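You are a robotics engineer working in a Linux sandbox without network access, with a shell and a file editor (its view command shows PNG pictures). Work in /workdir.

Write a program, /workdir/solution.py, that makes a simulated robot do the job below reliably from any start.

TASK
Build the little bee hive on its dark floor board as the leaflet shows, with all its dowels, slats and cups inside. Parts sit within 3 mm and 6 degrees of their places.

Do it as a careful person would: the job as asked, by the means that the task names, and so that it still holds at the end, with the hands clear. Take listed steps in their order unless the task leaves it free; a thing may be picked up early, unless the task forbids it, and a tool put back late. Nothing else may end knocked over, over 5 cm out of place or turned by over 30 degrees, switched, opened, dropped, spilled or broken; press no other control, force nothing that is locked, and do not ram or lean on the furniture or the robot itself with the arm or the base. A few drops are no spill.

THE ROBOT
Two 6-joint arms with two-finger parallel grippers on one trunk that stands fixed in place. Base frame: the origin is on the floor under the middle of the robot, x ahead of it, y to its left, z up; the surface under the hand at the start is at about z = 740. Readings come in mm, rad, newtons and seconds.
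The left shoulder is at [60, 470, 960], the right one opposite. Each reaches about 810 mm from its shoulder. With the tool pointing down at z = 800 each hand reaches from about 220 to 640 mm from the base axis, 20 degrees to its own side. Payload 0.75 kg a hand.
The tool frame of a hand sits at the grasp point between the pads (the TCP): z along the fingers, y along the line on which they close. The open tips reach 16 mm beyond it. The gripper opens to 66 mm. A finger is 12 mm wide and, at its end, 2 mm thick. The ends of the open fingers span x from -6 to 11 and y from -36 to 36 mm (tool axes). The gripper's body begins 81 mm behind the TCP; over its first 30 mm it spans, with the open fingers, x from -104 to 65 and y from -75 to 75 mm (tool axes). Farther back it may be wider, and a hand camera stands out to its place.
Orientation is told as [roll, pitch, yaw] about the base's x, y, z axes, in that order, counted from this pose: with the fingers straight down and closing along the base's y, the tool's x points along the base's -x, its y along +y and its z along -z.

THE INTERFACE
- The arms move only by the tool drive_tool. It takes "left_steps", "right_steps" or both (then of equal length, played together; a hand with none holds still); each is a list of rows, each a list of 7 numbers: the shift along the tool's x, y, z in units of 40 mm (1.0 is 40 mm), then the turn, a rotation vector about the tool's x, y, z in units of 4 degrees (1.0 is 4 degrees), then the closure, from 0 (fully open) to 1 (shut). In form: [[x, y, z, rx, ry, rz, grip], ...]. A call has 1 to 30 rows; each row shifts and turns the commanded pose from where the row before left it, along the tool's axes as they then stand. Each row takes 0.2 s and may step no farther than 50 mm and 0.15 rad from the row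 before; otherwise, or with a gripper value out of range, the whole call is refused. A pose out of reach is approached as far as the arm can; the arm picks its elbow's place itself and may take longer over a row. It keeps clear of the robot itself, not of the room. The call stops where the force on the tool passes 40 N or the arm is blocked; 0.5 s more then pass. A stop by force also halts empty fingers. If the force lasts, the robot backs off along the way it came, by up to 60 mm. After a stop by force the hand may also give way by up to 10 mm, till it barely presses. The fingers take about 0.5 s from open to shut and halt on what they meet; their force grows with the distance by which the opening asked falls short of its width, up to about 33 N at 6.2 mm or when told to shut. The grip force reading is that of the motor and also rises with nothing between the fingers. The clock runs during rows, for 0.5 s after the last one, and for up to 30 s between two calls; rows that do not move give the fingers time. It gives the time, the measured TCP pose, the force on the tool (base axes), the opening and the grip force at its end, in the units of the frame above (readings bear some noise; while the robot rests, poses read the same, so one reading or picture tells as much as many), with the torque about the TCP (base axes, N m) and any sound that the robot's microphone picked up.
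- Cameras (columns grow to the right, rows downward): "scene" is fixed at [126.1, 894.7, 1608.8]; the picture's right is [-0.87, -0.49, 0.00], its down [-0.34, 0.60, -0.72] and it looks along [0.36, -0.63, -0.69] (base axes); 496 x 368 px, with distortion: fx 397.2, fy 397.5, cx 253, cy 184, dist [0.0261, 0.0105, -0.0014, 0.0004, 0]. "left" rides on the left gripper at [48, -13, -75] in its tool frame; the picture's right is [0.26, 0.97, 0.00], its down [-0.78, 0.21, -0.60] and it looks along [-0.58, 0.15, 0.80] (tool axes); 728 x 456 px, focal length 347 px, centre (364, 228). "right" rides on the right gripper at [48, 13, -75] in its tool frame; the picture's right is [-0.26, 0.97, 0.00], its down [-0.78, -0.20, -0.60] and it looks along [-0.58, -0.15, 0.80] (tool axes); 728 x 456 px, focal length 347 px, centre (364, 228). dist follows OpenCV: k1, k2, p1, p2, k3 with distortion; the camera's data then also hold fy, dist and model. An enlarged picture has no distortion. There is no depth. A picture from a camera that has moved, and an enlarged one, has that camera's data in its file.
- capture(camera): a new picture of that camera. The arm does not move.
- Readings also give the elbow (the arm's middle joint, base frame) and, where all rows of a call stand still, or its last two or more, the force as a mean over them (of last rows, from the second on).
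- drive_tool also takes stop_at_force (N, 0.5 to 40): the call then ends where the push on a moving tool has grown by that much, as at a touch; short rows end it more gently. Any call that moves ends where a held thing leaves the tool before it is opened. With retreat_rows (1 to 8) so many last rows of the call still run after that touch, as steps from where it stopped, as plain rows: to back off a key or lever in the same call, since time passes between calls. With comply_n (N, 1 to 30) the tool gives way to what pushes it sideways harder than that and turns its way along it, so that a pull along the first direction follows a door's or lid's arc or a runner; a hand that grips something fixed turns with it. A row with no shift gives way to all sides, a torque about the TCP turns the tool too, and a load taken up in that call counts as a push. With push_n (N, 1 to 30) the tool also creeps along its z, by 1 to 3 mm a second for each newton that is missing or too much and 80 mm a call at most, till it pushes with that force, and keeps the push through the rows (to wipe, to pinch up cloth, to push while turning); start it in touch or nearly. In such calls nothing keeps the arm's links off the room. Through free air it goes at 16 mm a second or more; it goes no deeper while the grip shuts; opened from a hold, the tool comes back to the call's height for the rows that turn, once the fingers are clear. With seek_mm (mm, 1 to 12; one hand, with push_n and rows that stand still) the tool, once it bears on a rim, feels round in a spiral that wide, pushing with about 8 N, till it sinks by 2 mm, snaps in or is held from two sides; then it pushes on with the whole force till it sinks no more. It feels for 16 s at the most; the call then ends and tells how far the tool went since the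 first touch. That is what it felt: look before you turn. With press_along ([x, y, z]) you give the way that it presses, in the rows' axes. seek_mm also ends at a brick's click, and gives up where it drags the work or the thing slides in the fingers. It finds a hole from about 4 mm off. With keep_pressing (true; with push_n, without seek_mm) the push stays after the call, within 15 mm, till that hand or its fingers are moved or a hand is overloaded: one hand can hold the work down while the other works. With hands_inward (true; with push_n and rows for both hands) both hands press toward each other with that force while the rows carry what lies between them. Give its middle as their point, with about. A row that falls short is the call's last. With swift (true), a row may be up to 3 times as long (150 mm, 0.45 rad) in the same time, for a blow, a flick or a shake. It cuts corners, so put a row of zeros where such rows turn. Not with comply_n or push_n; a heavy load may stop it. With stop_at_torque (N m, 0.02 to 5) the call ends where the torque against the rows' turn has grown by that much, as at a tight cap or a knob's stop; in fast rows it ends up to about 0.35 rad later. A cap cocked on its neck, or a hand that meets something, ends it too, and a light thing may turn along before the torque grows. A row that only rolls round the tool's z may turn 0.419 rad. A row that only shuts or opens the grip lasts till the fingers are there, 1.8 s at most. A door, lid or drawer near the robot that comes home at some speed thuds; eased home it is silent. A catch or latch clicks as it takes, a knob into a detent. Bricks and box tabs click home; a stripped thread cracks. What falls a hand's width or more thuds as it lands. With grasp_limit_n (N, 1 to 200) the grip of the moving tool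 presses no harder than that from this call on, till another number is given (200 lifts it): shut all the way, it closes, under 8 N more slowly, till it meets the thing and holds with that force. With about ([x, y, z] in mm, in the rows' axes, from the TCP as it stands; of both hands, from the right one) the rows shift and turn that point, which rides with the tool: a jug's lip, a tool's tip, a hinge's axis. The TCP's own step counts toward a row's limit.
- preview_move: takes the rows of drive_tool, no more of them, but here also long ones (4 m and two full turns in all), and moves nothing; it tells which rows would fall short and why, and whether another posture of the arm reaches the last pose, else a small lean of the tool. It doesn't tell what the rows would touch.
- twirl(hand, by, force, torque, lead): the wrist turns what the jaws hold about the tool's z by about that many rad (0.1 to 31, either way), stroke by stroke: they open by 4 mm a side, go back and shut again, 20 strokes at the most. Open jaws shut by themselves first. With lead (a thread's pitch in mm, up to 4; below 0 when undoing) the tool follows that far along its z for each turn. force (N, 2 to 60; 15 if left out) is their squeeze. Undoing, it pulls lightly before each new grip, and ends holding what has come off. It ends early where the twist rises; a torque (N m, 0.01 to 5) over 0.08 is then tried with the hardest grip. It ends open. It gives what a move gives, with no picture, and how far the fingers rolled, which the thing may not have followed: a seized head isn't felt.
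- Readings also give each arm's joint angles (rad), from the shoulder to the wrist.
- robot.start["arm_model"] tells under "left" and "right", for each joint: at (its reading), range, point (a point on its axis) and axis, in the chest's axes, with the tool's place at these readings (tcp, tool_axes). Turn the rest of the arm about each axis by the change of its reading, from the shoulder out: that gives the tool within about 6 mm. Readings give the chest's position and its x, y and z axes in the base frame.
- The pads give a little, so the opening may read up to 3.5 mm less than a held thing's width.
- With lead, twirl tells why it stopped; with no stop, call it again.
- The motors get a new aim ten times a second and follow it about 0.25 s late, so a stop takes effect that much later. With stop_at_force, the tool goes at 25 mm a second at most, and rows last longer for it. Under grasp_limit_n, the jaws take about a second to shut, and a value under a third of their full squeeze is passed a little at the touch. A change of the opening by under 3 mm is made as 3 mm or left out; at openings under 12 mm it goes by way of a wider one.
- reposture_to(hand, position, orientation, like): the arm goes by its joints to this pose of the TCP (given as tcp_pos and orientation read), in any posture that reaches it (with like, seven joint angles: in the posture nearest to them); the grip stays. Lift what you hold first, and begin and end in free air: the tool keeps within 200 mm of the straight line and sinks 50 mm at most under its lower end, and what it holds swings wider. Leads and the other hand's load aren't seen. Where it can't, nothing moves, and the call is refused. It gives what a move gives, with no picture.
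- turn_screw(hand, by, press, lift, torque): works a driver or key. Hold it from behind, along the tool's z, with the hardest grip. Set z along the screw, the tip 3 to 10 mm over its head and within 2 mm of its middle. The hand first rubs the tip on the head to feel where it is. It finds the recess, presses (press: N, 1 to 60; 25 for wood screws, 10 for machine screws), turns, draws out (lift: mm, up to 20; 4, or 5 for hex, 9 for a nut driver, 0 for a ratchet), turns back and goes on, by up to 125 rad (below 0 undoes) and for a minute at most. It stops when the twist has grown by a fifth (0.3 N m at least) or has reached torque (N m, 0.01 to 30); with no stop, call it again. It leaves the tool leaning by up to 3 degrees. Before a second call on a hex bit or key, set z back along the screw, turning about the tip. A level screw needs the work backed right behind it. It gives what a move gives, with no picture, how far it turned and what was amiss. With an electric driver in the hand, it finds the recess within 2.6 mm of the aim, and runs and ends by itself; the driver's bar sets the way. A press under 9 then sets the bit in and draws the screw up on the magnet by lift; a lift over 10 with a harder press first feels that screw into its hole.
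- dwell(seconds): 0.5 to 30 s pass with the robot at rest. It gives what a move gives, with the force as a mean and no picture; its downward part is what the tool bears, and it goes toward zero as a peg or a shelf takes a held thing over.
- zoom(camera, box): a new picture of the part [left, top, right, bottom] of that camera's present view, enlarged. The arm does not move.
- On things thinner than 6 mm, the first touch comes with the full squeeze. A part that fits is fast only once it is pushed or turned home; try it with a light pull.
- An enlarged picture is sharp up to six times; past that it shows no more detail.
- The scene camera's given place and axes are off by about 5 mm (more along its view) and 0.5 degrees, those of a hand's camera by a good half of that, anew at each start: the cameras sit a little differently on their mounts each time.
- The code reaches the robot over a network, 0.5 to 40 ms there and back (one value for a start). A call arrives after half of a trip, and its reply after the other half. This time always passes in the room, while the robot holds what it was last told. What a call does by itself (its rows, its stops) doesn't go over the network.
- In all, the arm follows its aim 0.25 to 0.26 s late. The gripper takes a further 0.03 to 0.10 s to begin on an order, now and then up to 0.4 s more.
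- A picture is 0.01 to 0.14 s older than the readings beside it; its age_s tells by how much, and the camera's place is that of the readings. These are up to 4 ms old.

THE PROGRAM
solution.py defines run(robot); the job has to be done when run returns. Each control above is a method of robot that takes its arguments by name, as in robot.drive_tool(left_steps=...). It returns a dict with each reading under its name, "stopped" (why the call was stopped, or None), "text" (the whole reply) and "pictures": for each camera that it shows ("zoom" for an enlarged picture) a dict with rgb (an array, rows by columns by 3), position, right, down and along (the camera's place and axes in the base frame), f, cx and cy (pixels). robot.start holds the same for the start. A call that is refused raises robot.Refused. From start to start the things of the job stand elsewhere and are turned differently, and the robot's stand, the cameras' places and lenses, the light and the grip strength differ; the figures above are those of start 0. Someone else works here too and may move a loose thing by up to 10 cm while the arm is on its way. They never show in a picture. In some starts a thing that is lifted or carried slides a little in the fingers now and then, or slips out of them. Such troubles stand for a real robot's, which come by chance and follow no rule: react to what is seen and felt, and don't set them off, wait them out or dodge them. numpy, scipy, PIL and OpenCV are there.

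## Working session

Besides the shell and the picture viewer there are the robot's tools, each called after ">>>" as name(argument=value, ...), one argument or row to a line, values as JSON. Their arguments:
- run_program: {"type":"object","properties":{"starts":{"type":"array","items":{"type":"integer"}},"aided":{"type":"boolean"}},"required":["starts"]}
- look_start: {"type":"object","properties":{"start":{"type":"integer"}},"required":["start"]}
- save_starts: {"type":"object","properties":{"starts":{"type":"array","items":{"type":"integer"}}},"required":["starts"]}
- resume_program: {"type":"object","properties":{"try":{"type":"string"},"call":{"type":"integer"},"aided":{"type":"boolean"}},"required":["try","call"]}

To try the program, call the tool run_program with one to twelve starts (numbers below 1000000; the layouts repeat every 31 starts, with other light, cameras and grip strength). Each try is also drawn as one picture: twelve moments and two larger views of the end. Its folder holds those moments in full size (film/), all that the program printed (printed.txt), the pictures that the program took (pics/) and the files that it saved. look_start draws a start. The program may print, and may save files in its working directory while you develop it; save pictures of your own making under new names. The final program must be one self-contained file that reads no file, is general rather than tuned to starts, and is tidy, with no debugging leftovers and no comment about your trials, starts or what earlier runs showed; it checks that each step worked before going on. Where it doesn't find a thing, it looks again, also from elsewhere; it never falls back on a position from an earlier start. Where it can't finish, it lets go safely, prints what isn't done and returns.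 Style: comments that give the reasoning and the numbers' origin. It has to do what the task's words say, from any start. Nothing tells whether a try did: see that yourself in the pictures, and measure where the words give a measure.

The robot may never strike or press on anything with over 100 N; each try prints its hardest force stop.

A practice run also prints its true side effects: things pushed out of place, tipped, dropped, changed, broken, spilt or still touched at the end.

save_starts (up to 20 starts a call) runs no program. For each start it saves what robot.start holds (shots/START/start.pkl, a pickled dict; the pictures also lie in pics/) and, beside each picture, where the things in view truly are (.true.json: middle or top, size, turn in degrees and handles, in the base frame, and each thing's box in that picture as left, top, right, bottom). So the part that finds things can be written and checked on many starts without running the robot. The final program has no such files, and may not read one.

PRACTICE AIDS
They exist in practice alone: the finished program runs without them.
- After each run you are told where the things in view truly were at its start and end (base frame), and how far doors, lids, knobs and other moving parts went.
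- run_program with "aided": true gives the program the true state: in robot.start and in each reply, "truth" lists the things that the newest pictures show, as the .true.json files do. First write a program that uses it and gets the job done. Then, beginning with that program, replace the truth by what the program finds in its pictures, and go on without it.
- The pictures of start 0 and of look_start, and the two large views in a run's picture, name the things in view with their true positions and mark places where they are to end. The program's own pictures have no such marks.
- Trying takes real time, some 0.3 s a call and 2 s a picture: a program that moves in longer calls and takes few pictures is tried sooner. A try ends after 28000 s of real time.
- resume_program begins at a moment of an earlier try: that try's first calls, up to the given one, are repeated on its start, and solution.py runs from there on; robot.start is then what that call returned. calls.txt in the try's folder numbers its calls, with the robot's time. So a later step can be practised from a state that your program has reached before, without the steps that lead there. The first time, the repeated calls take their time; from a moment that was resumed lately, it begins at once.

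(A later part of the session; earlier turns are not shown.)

```bash
cd /workdir && cat src/g_bench.py
```

```text
# ---------------------------------------------------------------------------------------------
# The bench: both arms, and the things found on the table
# ---------------------------------------------------------------------------------------------

# What there is to find, big things first: they set the arms right and hide less than they show.
THINGS = dict(nest=1, brood=1, lid=1, honey=1, floor=1, tray=1, leaflet=1, slat=3, rest=1, plate=1, cup=2,
              bung=1, dowel=6)
# Turns and shifts after which a part looks much the same, and that its marks have to tell apart.
QUARTERS, SLIDES = turn(2, rad([0, 90, 180, 270])), np.array([0, -10, 10, -20, 20])
LOOK_ALIKE = dict(nest=QUARTERS, brood=QUARTERS, honey=QUARTERS, floor=QUARTERS, lid=QUARTERS[:2],
                  tray=QUARTERS[::2], plate=QUARTERS[::2], slat=shift(x=SLIDES), rest=shift(y=SLIDES))
REST_H = 12.0
PROPPED = turn(1, rad([0, 0, 9, 19, 29, 40])) @ shift(x=-70)        # a slat with one end down


def ways_to_lie(kind, T, level, relief, fallen, off):
    """Colours have put a part near T, within about off mm, but tell little of how it lies.  Gives the poses
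    that its edges have to decide between, each with its doubt."""
    shape, poses = SHAPES[kind], T @ LOOK_ALIKE.get(kind, QUARTERS[:1])
    sigma = spread([off, off, 0.1], [0.1, 0.1, 2 if kind == "rest" else 6])
    uneven = fallen and relief.height(apply(T, shape.cloud), int(off)).max() > TABLE
    if fallen and kind == "slat":
        poses = [T @ stance for T in poses for stance in shape.stances[:2]]
        sigma = spread([off, off, 4], 5) if uneven else sigma
    elif fallen and shape.topples:
        spots = upright(*apply(T, shape.middle)[:2], level, rad(np.arange(0, 360, 30)))
        poses = [spot @ stance for stance in shape.stances
                 for spot in (spots[:1] if shape.barrels and abs(stance[2, 2]) > 0.9 else spots)]
        sigma = spread([5, 5, 3], 10) if uneven else spread([5, 5, 0.2], [0.3, 0.3, 10])
    elif uneven:
        poses, sigma = relief.settle(T, shape) @ inv(T) @ poses, spread([off, off, 3], [2.5, 2.5, 6])
    return [(T, sigma) for T in poses]


class Bench:
    def __init__(self, robot):
        self.robot, self.belief, self.parts, self.area = robot, Belief(), [], None
        self.decoys = []        # places where something looked like a small part, but only from afar
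        self.arms = {hand: Arm(robot, self.belief, hand) for hand in SIDE}
        self.rng = np.random.default_rng(1)

    def all(self, kind):
        return [part for part in self.parts if part.kind == kind]

    def relief(self, without=(), hands=()):
        return Relief(pieces_of(part for part in self.parts if part not in without)
                      + [apply(arm.tool.T, piece) for arm in hands for piece in BODY + fingers(arm.gap)])

    def outside(self, points):
        """How far points lie outside the area that is known to be table."""
        return (points[:, :2] @ self.area[:, :2].T + self.area[:, 2]).max(1)

    def lay(self, part, T):
        """Takes a part to rest at T, to within about 2 mm at its ends; less in height if it rests flat
        on the table."""
        flat = any((np.abs((T - shift(z=TABLE) @ stance)[2, 2:]) < [0.07, 2]).all() for stance in part.shape.stances)
        yaw, up = 160 / np.ptp(part.shape.points, axis=0).max(), 0.15 if flat else 0.8
        self.belief.put(part, None, T, spread(0, 0))
        self.belief.loosen(part, spread([2, 2, 1.5 * up], [yaw * up, yaw * up, yaw]), part.centre)

    def expected(self, part, view, extra=0):
        """How many points of the part's edges the view should show; a mark counts so much extra."""
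        back = inv(view.T)
        edges = Edges(view, part, {p: back @ p.T for p in [part, *self.parts]}, 6)
        return len(edges.uv) + extra * edges.marks.sum()

    def evidence(self, part, views):
        """Fits the part in the four views that show most of it.  Gives the share of its edges that was
        found, and the number of points found less those missed: of its marks, and of all."""
        counts = np.array([self.expected(part, view, 10 * (part.kind == "slat")) for view in views])
        found, expected, marks = 0.0, 0, 0.0
        for k in np.argsort(-counts)[:4]:
            if counts[k] >= max(10, 0.15 * counts.max()):
                fit = Fit(views[k], [part], self.parts, 6000)
                (share, n), (mark_share, mark_n) = fit.quality(), fit.quality(marks=True)
                found, expected, marks = found + share * n, expected + n, marks + (2 * mark_share - 1) * mark_n
                if share > (0.7 if part.shape.big else 0.55):
                    fit.accept()
        return found / max(expected, 15), marks, 2 * found - expected

    def confirm(self, kind, poses, views, former, fallen, sure):
        """Takes up a part near the one of these poses that the edges bear out best, if they do.  In doubt
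        it stands, and is turned as it was before.  To be sure of it takes many points, not just a good share."""
        before, best, small = self.belief.save(), None, fallen and SHAPES[kind].topples
        least = 0.6 if not small and (fallen or former is not None) else 0.5
        for T, sigma in poses:
            self.belief.restore(before)
            part = Part(self.belief, kind, None, T, spread(0, 0))
            self.belief.loosen(part, sigma, part.centre)
            share, merit, balance = self.evidence(part, views)
            if small:
                merit += balance - 8 * part.toppled
            elif former is not None:
                merit += 20 * part.T[:3, 0] @ former[:3, 0]
            sunk = apply(part.T, part.shape.cloud)[:, 2].min() < TABLE - 3.5
            note("confirm", kind, T[:3, 3].round(), part.T[:3, 3].round(), "lean %.0f yaw %.0f" % tuple(np.degrees([lean_of(part.T), yaw_of(part.T)])), round(share, 2), round(balance), round(merit))
            if share > least and balance > 6 * small + 29 * sure and not sunk and (best is None or merit > best[0]):
                best = merit, part, self.belief.save()
        self.belief.restore(best[2] if best else before)
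        if best:
            self.parts.append(best[1])
            return best[1]

    def levels(self, near=None):
        """The heights at which a fallen part may lie: the table, and the tops of things (near a pose)."""
        things = [p for p in self.parts if p.shape.blocks.size and p.kind != "leaflet"
                  and (near is None or norm((p.T - near)[:2, 3]) < 200)]
        return sorted({TABLE} | {2 * round(apply(p.T, p.shape.pieces[0])[:, 2].max() / 2) for p in things})

    def hunt(self, kind, views, wanted, levels=None, former=None, fallen=False, sure=False):
        """Looks in these views for so many more parts of a kind; gives those that it found.  One that
        has fallen may have toppled, lie on other things, or lean on those up to 30 mm high.  It is sought
        first near its former pose, and to be sure, only there."""
        relief, shape, found = self.relief(), SHAPES[kind], []

        def way(T):
            return 0 if former is None else norm(((T - former) @ [*shape.middle, 1])[..., :2], axis=-1)

        def allowed(T):
            reach = np.minimum(*(norm(T[:, :2, 3] - shoulder(hand)[:2, 3], axis=1) for hand in SIDE))
            free = np.abs(relief.headroom(T, shape.cloud, 0) + 14) < 18 if fallen else (
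                relief.height(T[:, :3, 3], 5) < T[:, 2, 3] + 2)
            if self.area is not None:
                free &= self.outside(T[:, :3, 3]) < 120
            middle = apply(T, [shape.middle])[:, 0]
            for decoy in [] if sure else self.decoys:
                free &= norm(middle - decoy, axis=1) > 25
            return (reach < 900) & (T[:, 0, 3] > 150) & (sure * way(T) < 40) & free

        levels, small = levels or [TABLE + REST_H * (kind == "slat")], fallen and shape.topples
        stances = np.eye(4)[None] if not fallen else PROPPED if kind == "slat" else np.array(shape.stances)
        # Colours aren't judged in front of a known part; but a slat's are its own, and it may lean in a box.
        screens = [p for p in self.parts if not (fallen and kind == "slat" and p.kind in ("nest", "brood", "honey"))]
        palettes, aligned, least = [Palette(view, screens, self.rng) for view in views], views[0].arm.aligned, 0.25
        if kind == "rest":      # it has the table's colour, but lies under the three slats
            slats = np.array([slat.T for slat in self.all("slat")])
            guesses = [(1, upright(*slats[:, :2, 3].mean(0), TABLE, yaw_of(slats[0])), TABLE)] if len(slats) == 3 else []
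        elif aligned:
            guesses = [(*guess, z) for z in levels for guess in candidates(
                shape, shift(z=z) @ stances, palettes, allowed, 2 * wanted + 2 + 2 * fallen, self.rng)]
            guesses.sort(key=lambda guess: way(guess[1]) / 250 - guess[0])
            least += 0.04 * len(views)
        else:                   # as yet the views don't agree with one another: each makes its own guess
            guesses = [(*guess, levels[0]) for p in palettes
                       for guess in candidates(shape, shift(z=levels[0]) @ stances, [p], allowed, 1, self.rng)]
            guesses = sorted(guesses, key=lambda guess: -guess[0])[:4]
        off = 2 + np.ptp(shape.cloud[:, :2], axis=0).mean() / 20 + 15 * (not aligned)
        guesses = [(T, ways_to_lie(kind, T, level, relief, fallen, off)) for score, T, level in guesses if score > least]
        note("guesses", kind, len(guesses))
        if small:
            # It has few edges, and others could pass for them: the known ones are left out, and the best guess wins.
            poses = [pose for _, poses in guesses[:3 if sure else 8] for pose in poses]
            poses += [(former, spread(3, 5))] * sure
            return list(filter(None, [self.confirm(kind, poses, [view.without(self.parts) for view in views],
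                                                   former, fallen, sure)]))
        for T, poses in guesses:
            if len(found) < wanted and (kind == "rest" or allowed(T[None])[0]):
                if part := self.confirm(kind, poses, views, former, fallen, sure):
                    found.append(part)
                    relief = self.relief()
        return found

    def align(self, views):
        """Sets the arms right by the big parts, clearest views first.  True fits find 80 to 95 % of
        the edges; one that takes the inside of a wall for its outside finds about half."""
        big = [part for part in self.parts if part.shape.big]
        counts = np.array([[self.expected(part, view) for part in big] + [0] for view in views])
        for k in np.argsort(-counts.max(1)):
            parts = [part for part, count in zip(big, counts[k]) if count > 70]
            while parts:
                fit = Fit(views[k], parts, self.parts, 6000)
                good = [part for part in parts if fit.quality(part)[0] > 0.72]
                if good == parts:
                    fit.accept()
                    break
                parts = good

    def missing(self):
        return {kind: count - len(self.all(kind)) for kind, count in THINGS.items() if count > len(self.all(kind))}

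    def take_stock(self, views):
        """Finds what is missing, and gives that.  First each arm is set right by a big part on its own side."""
        known = len(self.parts)
        for hand, arm in self.arms.items():
            own = [view for view in views if view.arm is arm]
            for kind in ("nest", "brood", "honey", "lid")[::-SIDE[hand]]:
                if own and not arm.aligned and not self.all(kind):
                    self.hunt(kind, own, 1)
                    self.align(own)
        for kind, count in self.missing().items():
            self.hunt(kind, views, count)
            if self.area is not None and kind in self.missing():        # the work has begun
                self.hunt(kind, views, self.missing()[kind], self.levels(), fallen=True)
            if kind == "floor":
                self.align(views)
        for arm in self.arms.values():
            arm.suppose(arm.q)
        for part in self.parts[known:]:
            self.belief.loosen(part, spread([0.7, 0.7, 0], [0, 0, 0.3]), part.centre)
        return self.parts[known:]

    def find_area(self, views):
        """The table is known to be there between the things on it and up to its front edge, which is
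        the nearest line along which all views show a strong change of colour."""
        corners = np.vstack(pieces_of(self.parts))[:, :2]
        front, ys = corners[:, 0].min(), np.percentile(corners[:, 1], (2, 98))
        lines = grid(front - 200, front + 10, -250, 450, TABLE, TABLE, 5).reshape(141, -1, 3)
        change, seen = 0, 1
        for view in views:
            uv, depth = view.project(apply(inv(view.T), lines))
            shown, colours = view.free(uv) & (depth > 50), view.colours(uv)
            step, level = contrast(colours[:, :-4], colours[:, 4:])
            shown = shown[:, :-4] & shown[:, 4:]
            change, seen = change + (np.minimum(step / level, 0.4) * shown).sum(0), seen + shown.sum(0)
        edge = min(lines[0, 1:-3, 0][change / seen > 0.7 * max(change / seen)].max(), front)
        note("edge", edge, front)
        self.area = ConvexHull(np.vstack([corners, [(edge, y) for y in ys]])).equations
```

```bash
cd /workdir && cat src/j_job.py
```

```text
# ---------------------------------------------------------------------------------------------
# The job
# ---------------------------------------------------------------------------------------------

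class Seat:
    """How a kind of part goes into its place, which is depth mm below the rim.

    The hand can't be aimed as finely as most parts fit.  So the part comes down off centre and
    leaning (degrees: its +x and its +y side are lower), with its low edge surely inside, and is
    swept across till that edge catches.  A move is x, y, the lowest corner's height over the rim
    and a turn in degrees; the first free ones are made without pressing, which in free air would
    pull the soft arm 2 to 3 mm aside.  Each way can be mirrored in x and y.  The part is looked at
    from over, starts within so many mm of its aim, and is let go let_go mm above its place.  With
    stir, one that still stands on the rim is led round in circles.
    """

    def __init__(self, depth, moves, lean=(0, 0), mirrors=((1, 1),), free=0, over=None, let_go=0, within=2.2,
                 stir=False):
        self.depth, self.free, self.let_go, self.within, self.stir = depth, free, let_go, within, stir
        self.over = over or (0, 0, depth + 20)
        self.ways = [(turn(1, rad(lean[0] * x)) @ turn(0, rad(-lean[1] * y)), np.multiply(moves, (x, y, 1, rad(x * y))))
                     for x, y in mirrors]


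CORNERS = list(itertools.product((1, -1), repeat=2))
DOWEL_DEPTH = 13.3
PUSH, FRICTION = 3.5, 0.7       # how hard a part is pressed down, and what it then takes to drag it along
# The dowels' chamfers find their holes from 2 mm off, so dowels and boxes go straight down.
BOX, DOWEL = (Seat(depth, [(0, 0, -4, 0)], free=1, within=1.4, stir=True) for depth in (30 - DOWEL_DEPTH, DOWEL_DEPTH))
SEATS = dict(
    nest=BOX, brood=BOX, honey=BOX, dowel=DOWEL,
    # The plate is laid against the wall first.  It drops the last 17 mm: no finger fits behind it.
    plate=Seat(26, [(-4, -4, 3, 0), (3.5, -4, 3, 0), (3.5, -4, 0, 0), (3, 4, -1, 0), (2, 1, -2, 0)], (-3, 4),
               CORNERS[:2], free=2, over=(-12, 0, 46), let_go=17),
    # A slat's low end finds its notch, then the notch's end; then the high end is swung into its own.
    slat=Seat(9, [(-4.5, -4.5, 0, 0), (-4.5, 2, -2, 1.2), (3.5, 0, -4, 1.4), (2, 2.5, -5, -1.4), (1, 1, -5, -0.3)],
              (2, 10), CORNERS),
    cup=Seat(7, [(-2.2, -2.2, 0, 0), (2.5, 2.5, -1, 0), (1, 1, -2, 0)], (5, 5), CORNERS, over=(0, 0, 52), stir=True),
    lid=Seat(LID_PLUG, [(-4, -4, 0, 0), (3.5, -3, -2, 0), (2, 4, -3, 0), (1, 1, -3, 0)], (1.4, 1.4), CORNERS),
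    bung=Seat(14, [(-2, -2, 0, 0), (2.5, 2.5, -1, 0), (1, 1, -2, 0)], (5, 5), CORNERS, within=1.8, stir=True))


def dowels(box, height):
    return [("dowel", box, (x, y, height - DOWEL_DEPTH)) for x, y in HOLES[::-1]]


STACK = ("floor", "nest", "brood", "honey", "lid")
STEPS = [*dowels("floor", FLOOR_H), ("nest", "floor", (0, 0, FLOOR_H)), ("plate", "nest", (-83, 0, 4)),
         *[("slat", "nest", (0, y, NEST_H - 9)) for y in NOTCHES], *dowels("nest", NEST_H),
         ("brood", "nest", (0, 0, NEST_H)), *dowels("brood", BROOD_H), ("honey", "brood", (0, 0, BROOD_H)),
         *[("cup", "honey", (x, y, HONEY_FLOOR - 7)) for x, y in CUP_SEATS],
         ("lid", "honey", (0, 0, HONEY_H - LID_PLUG)), ("bung", "lid", (0, 0, LID_TOP - 14.5))]


class Fitting:
    """Puts the part that an arm holds into its place, which is local on the parent."""

    def __init__(self, worker, arm, parent, local):
        self.worker, self.arm, self.part, self.parent, self.local = worker, arm, arm.held, parent, local
        self.seat, self.floor, self.belief = SEATS[self.part.kind], worker.all("floor")[0], worker.belief
        cloud = self.part.shape.cloud
        self.foot = cloud[cloud[:, 2] < 4] * [1, 1, 0] @ local[:3, :3].T       # in the parent's axes
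        self.spin, self.askew = pose(local[:3, :3]), 0

    def place(self):
        return self.parent.T @ pose(p=self.local[:3, 3])

    def tool(self, x=0, y=0, z=0, yaw=0, lean=np.eye(4)):
        return self.place() @ upright(x, y, z, yaw) @ lean @ self.spin @ inv(self.part.local)

    def now(self):
        """The part's pose against its place."""
        return inv(self.place()) @ self.part.T @ inv(self.spin)

    def height(self):
        return apply(self.now(), self.foot)[:, 2].max()

    def press(self, poses, push=-PUSH * UP):
        self.arm.follow(np.vstack([self.arm.line(a, b, 2) for a, b in zip(poses, poses[1:])]), push, onward=True)

    def sweep(self, start, way):
        """Makes the moves of a way.  All but the last, which eases off, also pull against the friction."""
        poses, across = [start, *self.poses(way)], way[1][:, :2]
        steps = np.diff(across, axis=0, prepend=across[:1]) @ self.place()[:3, :2].T
        pulls = FRICTION * steps / np.maximum(norm(steps, axis=1, keepdims=True), 1)
        pulls[-1] = 0
        for k, pull in enumerate(pulls):
            self.press(poses[k:k + 2], PUSH * (pull - UP) * (k >= self.seat.free))
            fitting_note(self, "  move")
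        return poses[-1]

    def poses(self, way, above=0):
        lean, moves = way
        rim = self.seat.depth - apply(lean, self.foot)[:, 2].min()
        return [self.tool(x, y, rim + z + above, yaw + self.askew, lean) for x, y, z, yaw in moves]

    def ways(self):
        """The ways that the arm can take, those with the most room first.  Sweeping toward the robot is
        liked better: the pressing arm gives that way, and a box dragged there can be pushed back."""
        arm, relief, rated = self.arm, self.worker.relief([self.part]), []
        for way in self.seat.ways:
            T = np.array(self.poses(way) + self.poses(way, 15)[:1])
            room = min(relief.headroom(T, finger_cloud(arm.gap), 2).min(), relief.headroom(T, BODY_CLOUD, 6).min())
            rating = min(slack(arm.joints_for(T)).min(), 0.2) + min(room, 5) / 50
            if room > -4:
                rated.append((rating + 0.06 * (way[1][0, 0] > 0), way))
        rated.sort(key=lambda entry: -entry[0])
        note(" ways", np.array([r for r, _ in rated]) * 100)
        if not rated:
            raise Trouble("the %s has turned in the fingers, and the hand has no room" % self.part.kind)
        return [way for rating, way in rated if rating > min(0.1, rated[0][0] - 0.05)]

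    def attempt(self, way, again):
        """Tells whether the part went in.  A box that has stood on a dowel has turned in the pads."""
        arm, seat = self.arm, self.seat
        arm.go(self.poses(way, 15)[0])
        for k in range(5):
            arm.approach(self.poses(way, 3)[0])
            if k == 0:
                self.worker.look_in_hand(arm, 1.0 if again and seat is BOX else 0.2)
            start, corners = self.poses(way, 3)[0], self.foot @ self.spin[:3, :3]
            fitting_note(self, "rim", start)
            miss = apply(self.part.T, corners) - apply(start @ self.part.local, corners)
            if norm(miss[:, :2], axis=1).max() < seat.within:
                break
        swept, inside = self.sweep(start, way), self.tool(z=max(seat.depth - 3, seat.let_go))
        fitting_note(self, "swept")
        self.press([swept, inside])
        fitting_note(self, "in")
        for r in (2.5, 4, 5.5) if seat.stir else ():
            if self.now()[2, 3] > seat.depth - 2.5:
                circle = [self.tool(r * np.cos(a), r * np.sin(a), seat.depth - 1) for a in rad(range(0, 361, 45))]
                self.press([inside, *circle, inside])
                fitting_note(self, "stirred")
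        if self.now()[2, 3] < seat.depth - 1.5:
            self.press([inside, self.tool(z=seat.let_go)])
        self.worker.shake()
        self.worker.look_in_hand(arm, 1.0)
        fitting_note(self, "home")
        return self.height() < seat.let_go + min((seat.depth - seat.let_go) / 2, 5) and norm(self.now()[:2, 3]) < 3.5

    def centre(self):
        """A box has some play on its dowels, which mustn't add up from level to level: it is nudged
        till it stands square over the floor board."""
        aim, last = np.zeros(3), self.tool()
        for _ in range(8):
            T = inv(self.floor.T) @ self.part.T @ inv(self.spin)
            off = np.r_[T[:2, 3], yaw_of(T)]
            note(" centre", off * [1, 1, 57.3], "aim", aim * [1, 1, 57.3])
            if norm(off * [1, 1, 70]) < 1:
                break
            aim = np.clip(aim - 0.7 * off, [-3, -3, -0.03], [3, 3, 0.03])
            self.press([last, last := self.tool(*aim[:2], 0, aim[2])], 0)

    def check(self):
        """Looks at the part after letting go, in doubt from other sides too; tells whether it sits.  A picture
        tells little along its rays, so it is the height that counts: the rim guides the rest.  Each view
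        has its say by the number of edge points that fit the seated part better than one astray."""
        part, worker, views, support = self.part, self.worker, [], 0
        size = np.ptp(part.shape.points, axis=0)
        play = spread([0.8, 0.8, 0.3], [0.15, 0.15, 0.5] if size.max() > 100 else 1.5)
        self.local, self.spin = self.local @ inv(self.spin), np.eye(4)      # it looks the same without that turn
        for k in range(3):
            self.belief.put(part, self.parent, self.local, spread(0, 0))
            arm = worker.go_to_see([part], apply(part.T, (0, 0, size[2] / 2)), max(150, 1.5 * size.max()), views)
            views.append(worker.look(arm, [part])[0])
            before, count = self.belief.save(), worker.expected(part, views[-1])
            free = worker.refit(views[-1], part, spread([1.5, 1.5, 3 + self.seat.let_go / 2], 3))
            fitting_note(self, "as left %.2f" % free)
            astray, left = not -5 < self.height() < 2.5 or norm(self.now()[:2, 3]) > 4.5, self.belief.save()
            self.belief.restore(before)
            seated = worker.refit(views[-1], part, play)
            support += count * (max(seated, free * (not astray), 0.3) - max(free * astray - 0.03, 0.55))
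            fitting_note(self, "as seated %.2f support %.0f" % (seated, support))
            sits = support > (0 if k else 4)
            if not (sits and seated):
                self.belief.restore(left)
            if sits or k and support < -20:
                break
        part.lost = not (sits or free)
        return sits

    def run(self):
        arm, seat = self.arm, self.seat
        self.worker.travel(arm, self.tool(*seat.over))
        self.worker.look_in_hand(arm, 0.4)
        if self.floor.lost:
            raise Trouble("the hive isn't where it was")
        # A dowel's tip can lean by 1.4 mm, which is 0.6 degrees over the 140 mm between a box's two holes.
        for k, askew in enumerate(rad([0, 0, 0.6, -0.6, 0])):
            self.askew = askew * (seat is BOX)
            ways = self.ways()
            if self.attempt(ways[k % len(ways)], k > 0):
                if seat is BOX:
                    self.centre()
                self.worker.let_go(arm, self.parent)
                return self.check()
            arm.go(shift(z=seat.depth + 12 - self.now()[2, 3]) @ arm.tool.T, 8)
        raise Trouble("the %s doesn't go in" % self.part.kind)


class Builder(Worker):
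    def __init__(self, robot):
        super().__init__(robot)
        self.done = {}          # each step that is done, and its fitting

    def steps_left(self):
        return [step for step in STEPS if step not in self.done]

    def stack(self):
        return [part for kind in STACK for part in self.all(kind) if part.built]

    def choose(self, kind, goal, lift):
        """Of like parts, one that lies astray on the hive; else the one that is easy to take now and
        would be hard to get at later."""
        rounds = itertools.count()
        while not (loose := [part for part in self.all(kind) if not part.built]):
            if next(rounds) == 3:
                raise Impasse("no %s can be found" % kind)
            self.look_round()
        floor = self.all("floor")[0]
        hive = apply(floor.T, grid(-80, 80, -80, 80, 0, 140, 1000))

        def cost(part):
            try:
                now = plan_leg(self, part, goal, lift, 1).cost
            except Trouble:
                now = 100
            later = Relief([hive, *pieces_of(other for other in self.parts if other is not part)])
            later = Stances(list(self.arms.values()), HANDLING[kind], part.T[None], later).cost.min()
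            astray = np.abs((inv(floor.T) @ part.centre)[:2, 3]).max() < 80
            return now - min(later, 25) * (kind == "dowel") - 60 * astray

        return min(loose, key=cost) if len(loose) > 1 else loose[0]

    def put_aside(self, arm):
        """Stands the held part on the nearest free spot that suits the grasp as it now is.  If it has
        turned too far in the fingers for that, it is let down leaning, and tips over the last bit."""
        part, how, turns, relief = arm.held, arm.how, HANDLING[arm.held.kind].turns, self.relief([arm.held])
        spots, tight = (x[:100000 // len(turns)] for x in free_spots(self, part, relief))
        spots, tight = (spots[:, None] @ turns).reshape(-1, 4, 4), np.repeat(tight, len(turns))
        tight = tight + norm(spots[:, :3, 3] - part.T[:3, 3], axis=1) / 200
        lean = untwist(pose(rot(2, -yaw_of(part.T)) @ part.T[:3, :3]))
        for stance in (twist(share * lean) for share in (0, 0.5, 1)):
            tips = apply(stance @ inv(part.local), how.fingers) - 1.5 * UP
            low = np.vstack([tips, apply(stance, part.shape.cloud)])[:, 2].min()
            ends = spots @ shift(z=-low) @ stance
            cost = awkwardness(arm, how.fingers, ends @ inv(part.local), relief, 30) + tight
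            if np.isfinite(cost).any():
                self.set_down(arm, ends[np.argmin(cost)])
                return
        raise Trouble("there is no room to set the %s down" % part.kind)

    def recover(self):
        """After trouble: gets the hand empty and clear, and makes sure how the part then stands."""
        arm = self.working
        if arm.held and arm.gap < arm.how.width / 2:        # it has slipped out
            self.belief.put(arm.held, None, self.relief([arm.held]).settle(arm.held.T, arm.held.shape), spread(0, 0))
            arm.held.lost, arm.held = True, None
        if not arm.held and arm.grip == 1:
            self.release(arm, arm.gap + 14)
        self.rise(arm)
        if part := arm.held:
            self.put_aside(arm)
            self.search(part, anew=True)

    def persist(self, work, tries):
        """Does a piece of work till it says that it is done; it is told how often it has gone wrong."""
        setbacks, trouble = 0, None
        for _ in range(tries):
            try:
                if trouble:
                    self.recover()
                    trouble = None
                for lost in [part for part in self.parts if part.lost]:
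                    self.search(lost, anew=setbacks > 1)
                if work(setbacks):
                    return
            except Impasse:
                raise
            except Trouble as error:
                note("TROUBLE", error)
                setbacks, trouble = setbacks + 1, error
        raise trouble or Trouble("it didn't come right in %d tries" % tries)

    def stand_up(self, chance):
        """Does one leg toward standing a toppled part up; tells whether there was one to do.  A part that
        no hand can get at has to wait: the things round it may yet be taken away."""
        for part in self.parts:
            if part.toppled and (plan := plan_righting(self, part, chance)):
                leg, T = plan
                note("LEG", part.kind, leg.arm.hand, "Righting", "cost %.0f lean %.0f > %.0f" % (leg.cost, *np.degrees([lean_of(T), lean_of(leg.end)])), "tilts", -np.degrees(np.arcsin([(T @ leg.grasp)[2, 0], (leg.end @ leg.grasp)[2, 0]])), T[:3, 3], leg.end[:3, 3])
                self.lay(part, T)
                self.pick(part, leg)
                self.set_down(leg.arm, leg.end)
                self.examine(part)
                return True
        return False

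    def review(self):
        """Later work may knock a small part out of the top box.  One that a picture has missed is checked
        again; tells whether its step has come undone.  The plate is shut in, and can't come out."""
        for step, fitting in self.done.items():
            part = fitting.part
            if part.doubted and part.parent is self.stack()[-1] and not (part.shape.big or part.kind == "plate"):
                note("REVIEW", part.kind)
                part.doubted = False
                if not fitting.check():
                    part.built = False
                    del self.done[step]
                    return True
        return False

    def put_in(self, kind, base, at):
        parent, seat, part = self.all(base)[0], SEATS[kind], None

        def move(setbacks):
            nonlocal part
            if self.review():
                return True
            goal, lift = parent.T @ shift(*at) @ shift(z=seat.let_go), seat.over[2] - seat.let_go
            if part not in self.parts or part.toppled:
                part = self.choose(kind, goal, lift)
            if self.stand_up(setbacks):
                return False
            leg = plan_leg(self, part, goal, lift, chance=setbacks)
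            note("LEG", kind, leg.arm.hand, leg.final, "tilt %.0f" % np.degrees(np.arcsin(-leg.grasp[2, 0])), part.T[:3, 3], leg.end[:3, 3])
            local = shift(z=-seat.let_go) @ inv(parent.T) @ leg.end
            self.pick(part, leg)
            save_note(self, "picked", (part, leg, parent, local))
            if not leg.final:
                self.set_down(leg.arm, leg.end)
            elif (fitting := Fitting(self, leg.arm, parent, local)).run():
                part.built, self.done[kind, base, at] = True, fitting
            return part.built

        self.persist(move, 18)

    def nudge(self, boxes, floor, arm, touch, way):
        """Pushes the first box along.  The hand is aimed at where the box should be, and presses a little
        harder each time, since the arm is softer than the box's friction.  It stops 1.4 mm early: the
        fingertips stand out 0.9 mm more than their corners tell, and the joints break free in jerks."""
        def tool(ahead):
            return pose(p=ahead * along) @ boxes[0].T @ touch

        along = boxes[0].T[:3, :2] @ way[:2]
        self.take_turn(arm)
        arm.ask_gap(0)
        self.travel(arm, tool(-30))
        self.look(arm)
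        arm.go(tool(-12))
        self.look(arm)
        if floor.lost:
            raise Trouble("the hive isn't where it was")
        lack = max(lacking(boxes, floor, way), 0)
        note(" start", *misfits(boxes, floor), "lack %.1f" % lack)
        arm.follow(arm.line(arm.tool.T, tool(0), 3))
        for force in np.arange(1.5, 18, 0.4):       # the whole stack slides at about 14 N
            arm.follow(arm.joints_for(tool(lack)[None]), force * along, onward=True)
            note("  push %.1f" % force, deg6(between(tool(0), arm.tool.T)), "F", arm.force)
            if between(tool(lack), arm.tool.T)[:3] @ along > -1.4:
                break
        x, y, spin = lack * way
        boxes[0].local = boxes[0].local @ upright(x, y, 0, spin / LEVER)
        self.belief.loosen(boxes[0], spread([0.7, 0.7, 0], [0, 0, 0.5]))
        arm.go(tool(-30), 10)

    def inspect(self, floor, boxes):
        """Looks at the stack twice with each hand: what one side's pictures get amiss, the other's undo."""
        self.shake()
        for hand in (self.working, self.other(self.working)):
            self.working, views = hand, []
            for _ in range(2):
                arm = self.go_to_see([floor, *boxes[:3]], (floor.T + boxes[-1].T)[:3, 3] / 2, 330, views)
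                views.append(self.look(arm)[0])
        note("MISFIT", *misfits(boxes, floor))
        if floor.lost:
            raise Trouble("the hive isn't where it was")

    def square_up(self):
        """Each box has about 2 mm of play on its dowels, and fitting the later parts pushes it about.
        So the lowest box that is off is nudged back, till all stand square over the floor board:
        within half the 3 mm allowed, since what lies in a box has a play of its own."""
        (floor, *boxes), rounds = self.stack(), itertools.count()

        def improve(_):
            self.inspect(floor, boxes)
            if self.review():
                return True
            for k, misfit in enumerate(misfits(boxes, floor)):
                if norm(misfit) > 1.5 and (plan := plan_nudge(self, boxes[k:], floor)) and next(rounds) < 7:
                    self.nudge(boxes[k:], floor, *plan)
                    return False
            return True

        self.persist(improve, 12)
        return {box.kind: norm(misfit[:2]) for box, misfit in zip(boxes, misfits(boxes, floor))}

    def build(self):
        """Takes the steps in their order, and again one that has come undone.  Gives how far each box is off."""
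        for _ in range(len(STEPS) + 10):
            checkpoint_note(self)
            left = self.steps_left()
            if not left or left[0][0] in ("brood", "lid"):      # the small parts have just pushed their box about
                offsets = self.square_up()
                if not self.steps_left():
                    return offsets
            self.put_in(*self.steps_left()[0])
        raise Trouble("parts keep coming out of their places")

    def finish(self):
        """Leaves both hands empty and clear of the work."""
        def withdraw(_):
            self.recover()
            for arm in (self.working, self.other(self.working)):
                self.park(arm)
            return True

        for part in self.parts:
            part.lost = False
        self.persist(withdraw, 3)


def run(robot):
    builder = Builder(robot)
    try:
        builder.survey()
        astray = [kind for kind, off in builder.build().items() if off > 3]
        print("Not done: bringing the %s within 3 mm." % " and ".join(astray) if astray else "The hive is built.")
    except Exception as trouble:                    # whatever it was, the hands still have to be cleared
        note("FAILED", __import__("traceback").format_exc())
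        left = ["%s on the %s" % step[:2] for step in builder.steps_left()] + ["squaring up the stack"]
        print("Stopped, as %s.  Not done: %s." % (trouble, ", ".join(left)))
    try:
        builder.finish()
    except Exception as trouble:
        note("FAILED", __import__("traceback").format_exc())
        print("Not done: clearing the hands away, as %s." % trouble)
```

```bash
cd /workdir && cat src/i_skills.py
```

```text
# ---------------------------------------------------------------------------------------------
# Skills: look, travel, pick up and set down
# ---------------------------------------------------------------------------------------------

PARKED = (-50, 240, 1080, 0)


class Worker(Bench):
    working = None          # the arm whose turn it is

    def other(self, arm):
        return next(other for other in self.arms.values() if other is not arm)

    def travel(self, arm, T):
        goal = arm.joints_for(T)
        if slack(goal) < -0.01:
            raise Trouble("the %s arm can't reach there" % arm.hand)
        path = [arm.q]
        for q in route(self, arm, goal, self.relief([arm.held], [self.other(arm)])):
            if np.abs(q - path[-1]).max() > 1e-6:
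                path += list(arm.rows_between(path[-1], q, 30 if arm.held else 42))
        arm.fly(path[1:] or path)
        note("travel", arm.hand, len(path), deg6(between(T, arm.tool.T)))

    def park(self, arm):
        if norm(arm.tool.T[:3, 3] - arm.polar(*PARKED)[:3, 3]) > 80:
            self.travel(arm, arm.polar(*PARKED))

    def take_turn(self, arm):
        """Only one arm works at a time; the other waits beside the table."""
        self.working = arm
        self.park(self.other(arm))

    def free_hand(self, arm):
        """Opens the empty hand fully, where there is room for that."""
        self.rise(arm, 6)
        arm.set_grip(FULL_GAP)

    def look_round(self, again=True):
        """Looks over the whole table with both hands for what is missing; again, from other places."""
        views, aside, z = [], again * self.rng.uniform(5, 20), 1070 - again * self.rng.uniform(20, 50)
        for arm in self.arms.values():
            self.take_turn(arm)
            self.free_hand(arm)
            for k, inward in enumerate((58, 32, 5, -22)):
                for radius, tilt in ((240, -22), (370, -8), (505, 5))[::(-1) ** k]:
                    T = arm.polar(inward - aside, radius + 30 * (k == 0), z, tilt + 8 * (k == 0))
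                    if slack(arm.joints_for(T)) > 0 and self.relief().headroom(T[None], hand_cloud(arm), 20) > 20:
                        self.travel(arm, T)
                        views.append(arm.picture())
        for part in self.take_stock(views):
            if self.area is not None and not self.examine(part):
                self.parts.remove(part)
        return views

    def survey(self):
        for arm in self.arms.values():
            self.travel(arm, arm.polar(-22, 240, 1070, -22))
            arm.find_mount()
        views = self.look_round(again=False)
        for _ in range(2):
            if self.missing():
                views += self.look_round()
        if not self.all("floor"):
            raise Trouble("the floor board can't be found")
        self.find_area(views)

    def in_view(self, view):
        back, shown = inv(view.T), []
        for part in self.parts:
            uv, depth = view.project(apply(back @ part.T, part.shape.points[::7]))
            if (((uv > 0) & (uv < view.size)).all(1) & (depth > 20) & (depth < 450)).any():
                shown.append(part)
        return shown

    def match(self, view, skip=()):
        """Corrects the belief by a view.  Gives, for each part that should show, the share of its
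        edges that were found and their number.  Parts that don't fit have no say."""
        shown = self.in_view(view)
        parts, seen = [p for p in shown if p.kind != "leaflet" and p not in skip], {}
        while parts:
            fit = Fit(view, parts, shown)
            seen.update({part: fit.quality(part) for part in parts})
            good = [part for part in parts if seen[part][0] > 0.5 and seen[part][1] > 5]
            if all(seen[part][1] <= 5 for part in parts if part not in good):
                fit.accept()
                break
            parts = good
        picture_note(view, fit if parts else None, seen)
        return seen

    def look(self, arm, skip=()):
        """Takes a picture and matches it.  A part that plainly isn't there is noted as lost."""
        def share_of(parts, seen):
            shares, counts = np.array([(0.6, 10), *(seen[part] for part in parts if part in seen)]).T
            return shares @ counts / counts.sum()

        view, floor = arm.picture(), self.all("floor")[0]
        hive, standing = [p for p in self.parts if p.built], [p for p in self.parts if p is not arm.held]
        state_note(self, view)
        before = self.belief.save()
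        seen = self.match(view, skip)
        # Where little fits, the arm may be farther off than usual, or the hive have been pushed along.
        if doubted := next((parts for parts in (hive, standing) if share_of(parts, seen) < 0.55), None):
            after = self.belief.save()
            self.belief.restore(before)
            self.belief.loosen(arm.tool, spread(2.5, 0.8))
            self.belief.loosen(floor, spread([6, 6, 0], [0, 0, 2.5]) * (doubted is hive))
            again = self.match(view, skip)
            note("  RETRY", doubted is hive, "%.2f %.2f" % (share_of(doubted, seen), share_of(doubted, again)))
            if share_of(doubted, again) > 0.62:
                seen = again
            else:
                self.belief.restore(after)
        for part, (share, count) in seen.items():
            if part.built and count > 25:
                part.doubted = share < (0.55 if part.doubted else 0.35)
            elif part is not arm.held and count > 25:
                part.lost = share < (0.55 if part.lost else 0.35)
        floor.lost = share_of(hive, seen) < (0.65 if floor.lost else 0.4)
        return view, seen

    def refit(self, view, part, sigma, about=None, points=0):
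        """Allows that the part has moved by about sigma, and keeps that only if its edges bear it out,
        with more than so many points."""
        before = self.belief.save()
        self.belief.loosen(part, sigma, about)
        fit = Fit(view, [part], self.in_view(view), 6000)
        share, count = fit.quality()
        note("  refit", part.kind, "%.0f/%d" % (100 * share, count))
        if share > 0.55 and count > 10 and share * count > points:
            fit.accept()
            return share
        self.belief.restore(before)
        return 0

    def look_in_hand(self, arm, give):
        """Looks at the held part, which may have given by so many mm, and at what lies round it.  Against
        a ground of its own colour a false pose can fit as well as the true one.  So a slide has to fit
        clearly better, and a turn more so; in doubt the part is taken to be as it was."""
        part, pads = arm.held, arm.tool.T @ shift(z=8)
        self.belief.loosen(part, give * spread([1, 0.1, 1], [0.3, 2, 0.3]), pads)
        before = part.local  # dev
        view, seen = self.look(arm)
        share, count = seen.get(part, (0, 0))
        refits = (self.refit(view, part, spread([4, 0.3, 4], [1, pitch, 1]), pads, gain * share * count)
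                  for pitch, gain in ((1, 1.3), (8, 1.5)))
        if share < 0.6 and not any(refits) and share < 0.45 and count > 30:
            raise Trouble("the %s isn't in the hand as it was taken" % part.kind)
        note("   slid", deg6(untwist(shift(z=-8) @ part.local @ inv(before) @ shift(z=8))))

    def rise(self, arm, clear=12):
        """Goes straight up till what the hand holds is clear of all that is near, or it could open."""
        cloud = np.vstack([hand_cloud(arm), *(finger_cloud(gap) for gap in (45, FULL_GAP) if not arm.held)])
        up = clear - self.relief([arm.held]).headroom(arm.tool.T[None], cloud, 5)[0]
        if up > 0:
            arm.go(shift(z=up) @ arm.tool.T, 10)

    def go_to_see(self, parts, at, distance, seen_from=()):
        """Takes a hand to where it sees the parts round a point best, and not from where they have
        been seen.  The hand at work is liked better than the one that is parked."""
        eyes = np.reshape([view.T[:3, 3] for view in seen_from] + [[0, 0, 0]], (-1, 3))

        def stale(camera):
            return 5 * np.exp(-(norm(eyes - camera[:3, 3], axis=1).min() / 140) ** 2)

        for arms in ([self.working], self.arms.values()):
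            options = [(cost + stale(T @ arm.camera.local), arm, T)
                       for arm in arms for cost, T in vantages(self, arm, parts, at, distance)]
            if options:
                _, arm, T = min(options, key=lambda option: option[0])
                self.take_turn(arm)
                self.free_hand(arm)
                self.travel(arm, T)
                return arm
        raise Trouble("no hand can get a look at the work")

    def locate(self, part, sign, views, sure=False):
        """Hunts in these views for the part, which is known by sign, as if its place had been forgotten.
        A loose one is sought on the table and on the tops of what stands near.  Tells if it was found."""
        known, before, former = self.parts, self.belief.save(), sign.T
        self.parts = [p for p in known if p is not part and not (p.built and part.built)]
        levels = [former[2, 3]] if part.built else self.levels(former)
        found = [p.T for p in self.hunt(sign.kind, views, 1, levels, former, not part.built, sure)]
        self.belief.restore(before)
        self.parts = known
        if found:
            self.lay(part, found[0] @ inv(former) @ part.T)
            part.lost = False
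            note("FOUND", part.kind, deg6(between(former, found[0])), found[0][:3, 3], "lean %.1f" % np.degrees(lean_of(part.T)))
        return bool(found)

    def examine(self, part):
        """From afar, grain and shadows can pass for a small part, and how it lies is hard to tell.  So it
        is found once more from close by; tells whether it was."""
        if part.shape.topples and not part.built:
            at, views = part.centre[:3, 3], []
            with contextlib.suppress(Trouble):      # it may lie where no hand gets that close
                for _ in range(2):
                    views.append(self.look(self.go_to_see([part], at, 170, views), [part])[0])
            if not (views and self.locate(part, part, views, sure=True)):
                self.decoys.append(at)
                part.lost = True
        return not part.lost

    def search(self, part, anew=False):
        """Finds a lost part, or finds any part anew.  The hive is known by its topmost big part."""
        group = [p for p in self.parts if p.built] if part.built else [part]
        sign = max(group, key=lambda p: (p.shape.big, p.T[2, 3]))
        former, views, self.decoys = sign.T, [], []
        for offset in [(0, 0, 0), (0, 0, 0), *ring(130, 0, 5)]:
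            try:
                arm = self.go_to_see([], apply(former, sign.shape.middle) + offset, 330, views)
            except Trouble:
                continue
            views.append(self.look(arm)[0])
            if not (part.lost or anew or self.decoys):
                return
            for _ in range(3 * (len(views) > 1)):
                if not self.locate(part, sign, views):
                    break
                if self.examine(part):
                    return
            if len(views) > 1 and not (part.lost or self.decoys):
                return
        if part.built:
            raise Trouble("the hive can't be found")
        self.parts.remove(part)
        self.look_round()

    def take_hold(self, part, leg):
        """Closes the fingers on the part; gives the twist by which they missed the planned grasp."""
        arm, how = leg.arm, leg.how

        def tool(z=0):
            """So high over the grasp; if the part leans, along the faces that the fingers will bear on."""
            T = part.T @ leg.grasp
            return pose(p=z * (UP - T[2, 1] * T[:3, 1])) @ T

        self.take_turn(arm)
        arm.ask_gap(how.opening)
        clear = np.vstack(pieces_of([part]))[:, 2].max() + 6 - apply(tool(), FINGER[0])[:, 2].min()
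        hovers = np.array([tool(clear + up) @ shift(z=-back)        # the best view first
                           for up, back in ((15, 30), (30, 15), (30, 0), (15, 0), (0, 0))])
        self.travel(arm, hovers[np.argmax(np.minimum(slack(arm.joints_for(hovers)), 0.02))])
        view, seen = self.look(arm)
        part.lost = seen.get(part, (0,))[0] < 0.55 and not self.refit(
            view, part, spread([4, 4, 0.3], [0.3, 0.3, 4]), part.centre)
        if any(p.lost for p in self.parts):
            raise Trouble("something isn't where it was")
        arm.go(tool(clear + 12), 20)
        amiss = np.zeros(3)         # a miss tends to repeat, so a new try is aimed off against it
        for attempt in range(4):
            for _ in range(3):
                arm.approach(tool(clear))
                off = between(tool(clear), arm.tool.T)
                note(" near", deg6(off))
                if off[2] > 6:
                    raise Trouble("the hand has met something beside the %s" % part.kind)
                if norm(off[:2]) < 2.5:
                    break
            arm.fly(arm.line(tool(clear), pose(p=-amiss) @ tool(), 7), onward=True)
            if attempt == 0:
                self.look(arm)
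            off = between(tool(), arm.tool.T)
            note(" down", deg6(off), arm.force)
            if part.lost:
                raise Trouble("the %s isn't between the fingers" % part.kind)
            if norm(off[:2]) < 2.5 and abs(off[2]) < 2.2:
                break
            amiss = np.clip(amiss + 0.7 * off[:3], -3, 3) * (off[2] < 6)        # unless it stood on something
            arm.go(tool(clear))
        else:
            raise Trouble("the fingers don't get down round the %s" % part.kind)
        off = untwist(inv(arm.tool.T) @ tool())
        arm.set_grip(0)
        note(" gap", arm.gap, deg6(between(tool(), arm.tool.T)))
        if abs(arm.gap - how.width + 1) > 3:
            part.lost = True
            raise Trouble("the fingers missed the %s" % part.kind)
        return off

    def pick(self, part, leg):
        arm, off = leg.arm, self.take_hold(part, leg)
        self.belief.put(part, arm.tool, twist(off * [1, 0, 1, 0, 1, 0]) @ inv(leg.grasp), spread(0, 0))
        self.belief.loosen(part, spread([0.5, 0.3, 0.7], [0.6, 0.5, 0.6]), arm.tool.T @ shift(z=8))
        arm.held, arm.how = part, leg.how
        arm.go(shift(z=30) @ arm.tool.T, 10)
        self.look_in_hand(arm, 0.8)

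    def release(self, arm, opening):
        """Eases the arm where it stands, so that it doesn't spring when the fingers open.  It does so
        slowly and keeps 1.5 N on, or the part could be jerked out of its place."""
        arm.held, arm.way = None, 0 * arm.way
        arm.follow([arm.q], -1.5 * UP, stride=4)
        arm.set_grip(opening)
        if abs((T := arm.tool.T)[2, 1]) > 0.5:      # one finger is under the part, and has to slide out first
            arm.go(T @ shift(z=-20))
        self.rise(arm)

    def let_go(self, arm, parent):
        self.belief.attach(arm.held, parent)
        self.release(arm, arm.how.opening)

    def shake(self):
        """Pushing may have moved the hive on the table, and each box on its dowels."""
        for part in self.parts:
            if part.built and part.shape.big:
                self.belief.loosen(part, spread([1, 1, 0], [0, 0, 0.4]) * (1 if part.kind == "floor" else 0.6))

    def set_down(self, arm, end):
        """Puts the held part on the table, which rights it if it has turned in the fingers unseen."""
        part = arm.held

        def tool(z):
            return shift(z=z) @ end @ inv(part.local)

        self.travel(arm, tool(25))
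        with contextlib.suppress(Trouble):
            self.look_in_hand(arm, 0.4)
        arm.approach(tool(4))
        arm.follow(arm.line(tool(4), tool(0), 2), -3 * UP, onward=True)
        note(" set", deg6(between(end, part.T)), arm.force)
        self.let_go(arm, None)
        self.lay(part, moved(end, between(end, part.T) * [1, 1, 0, 0, 0, 1]))
```

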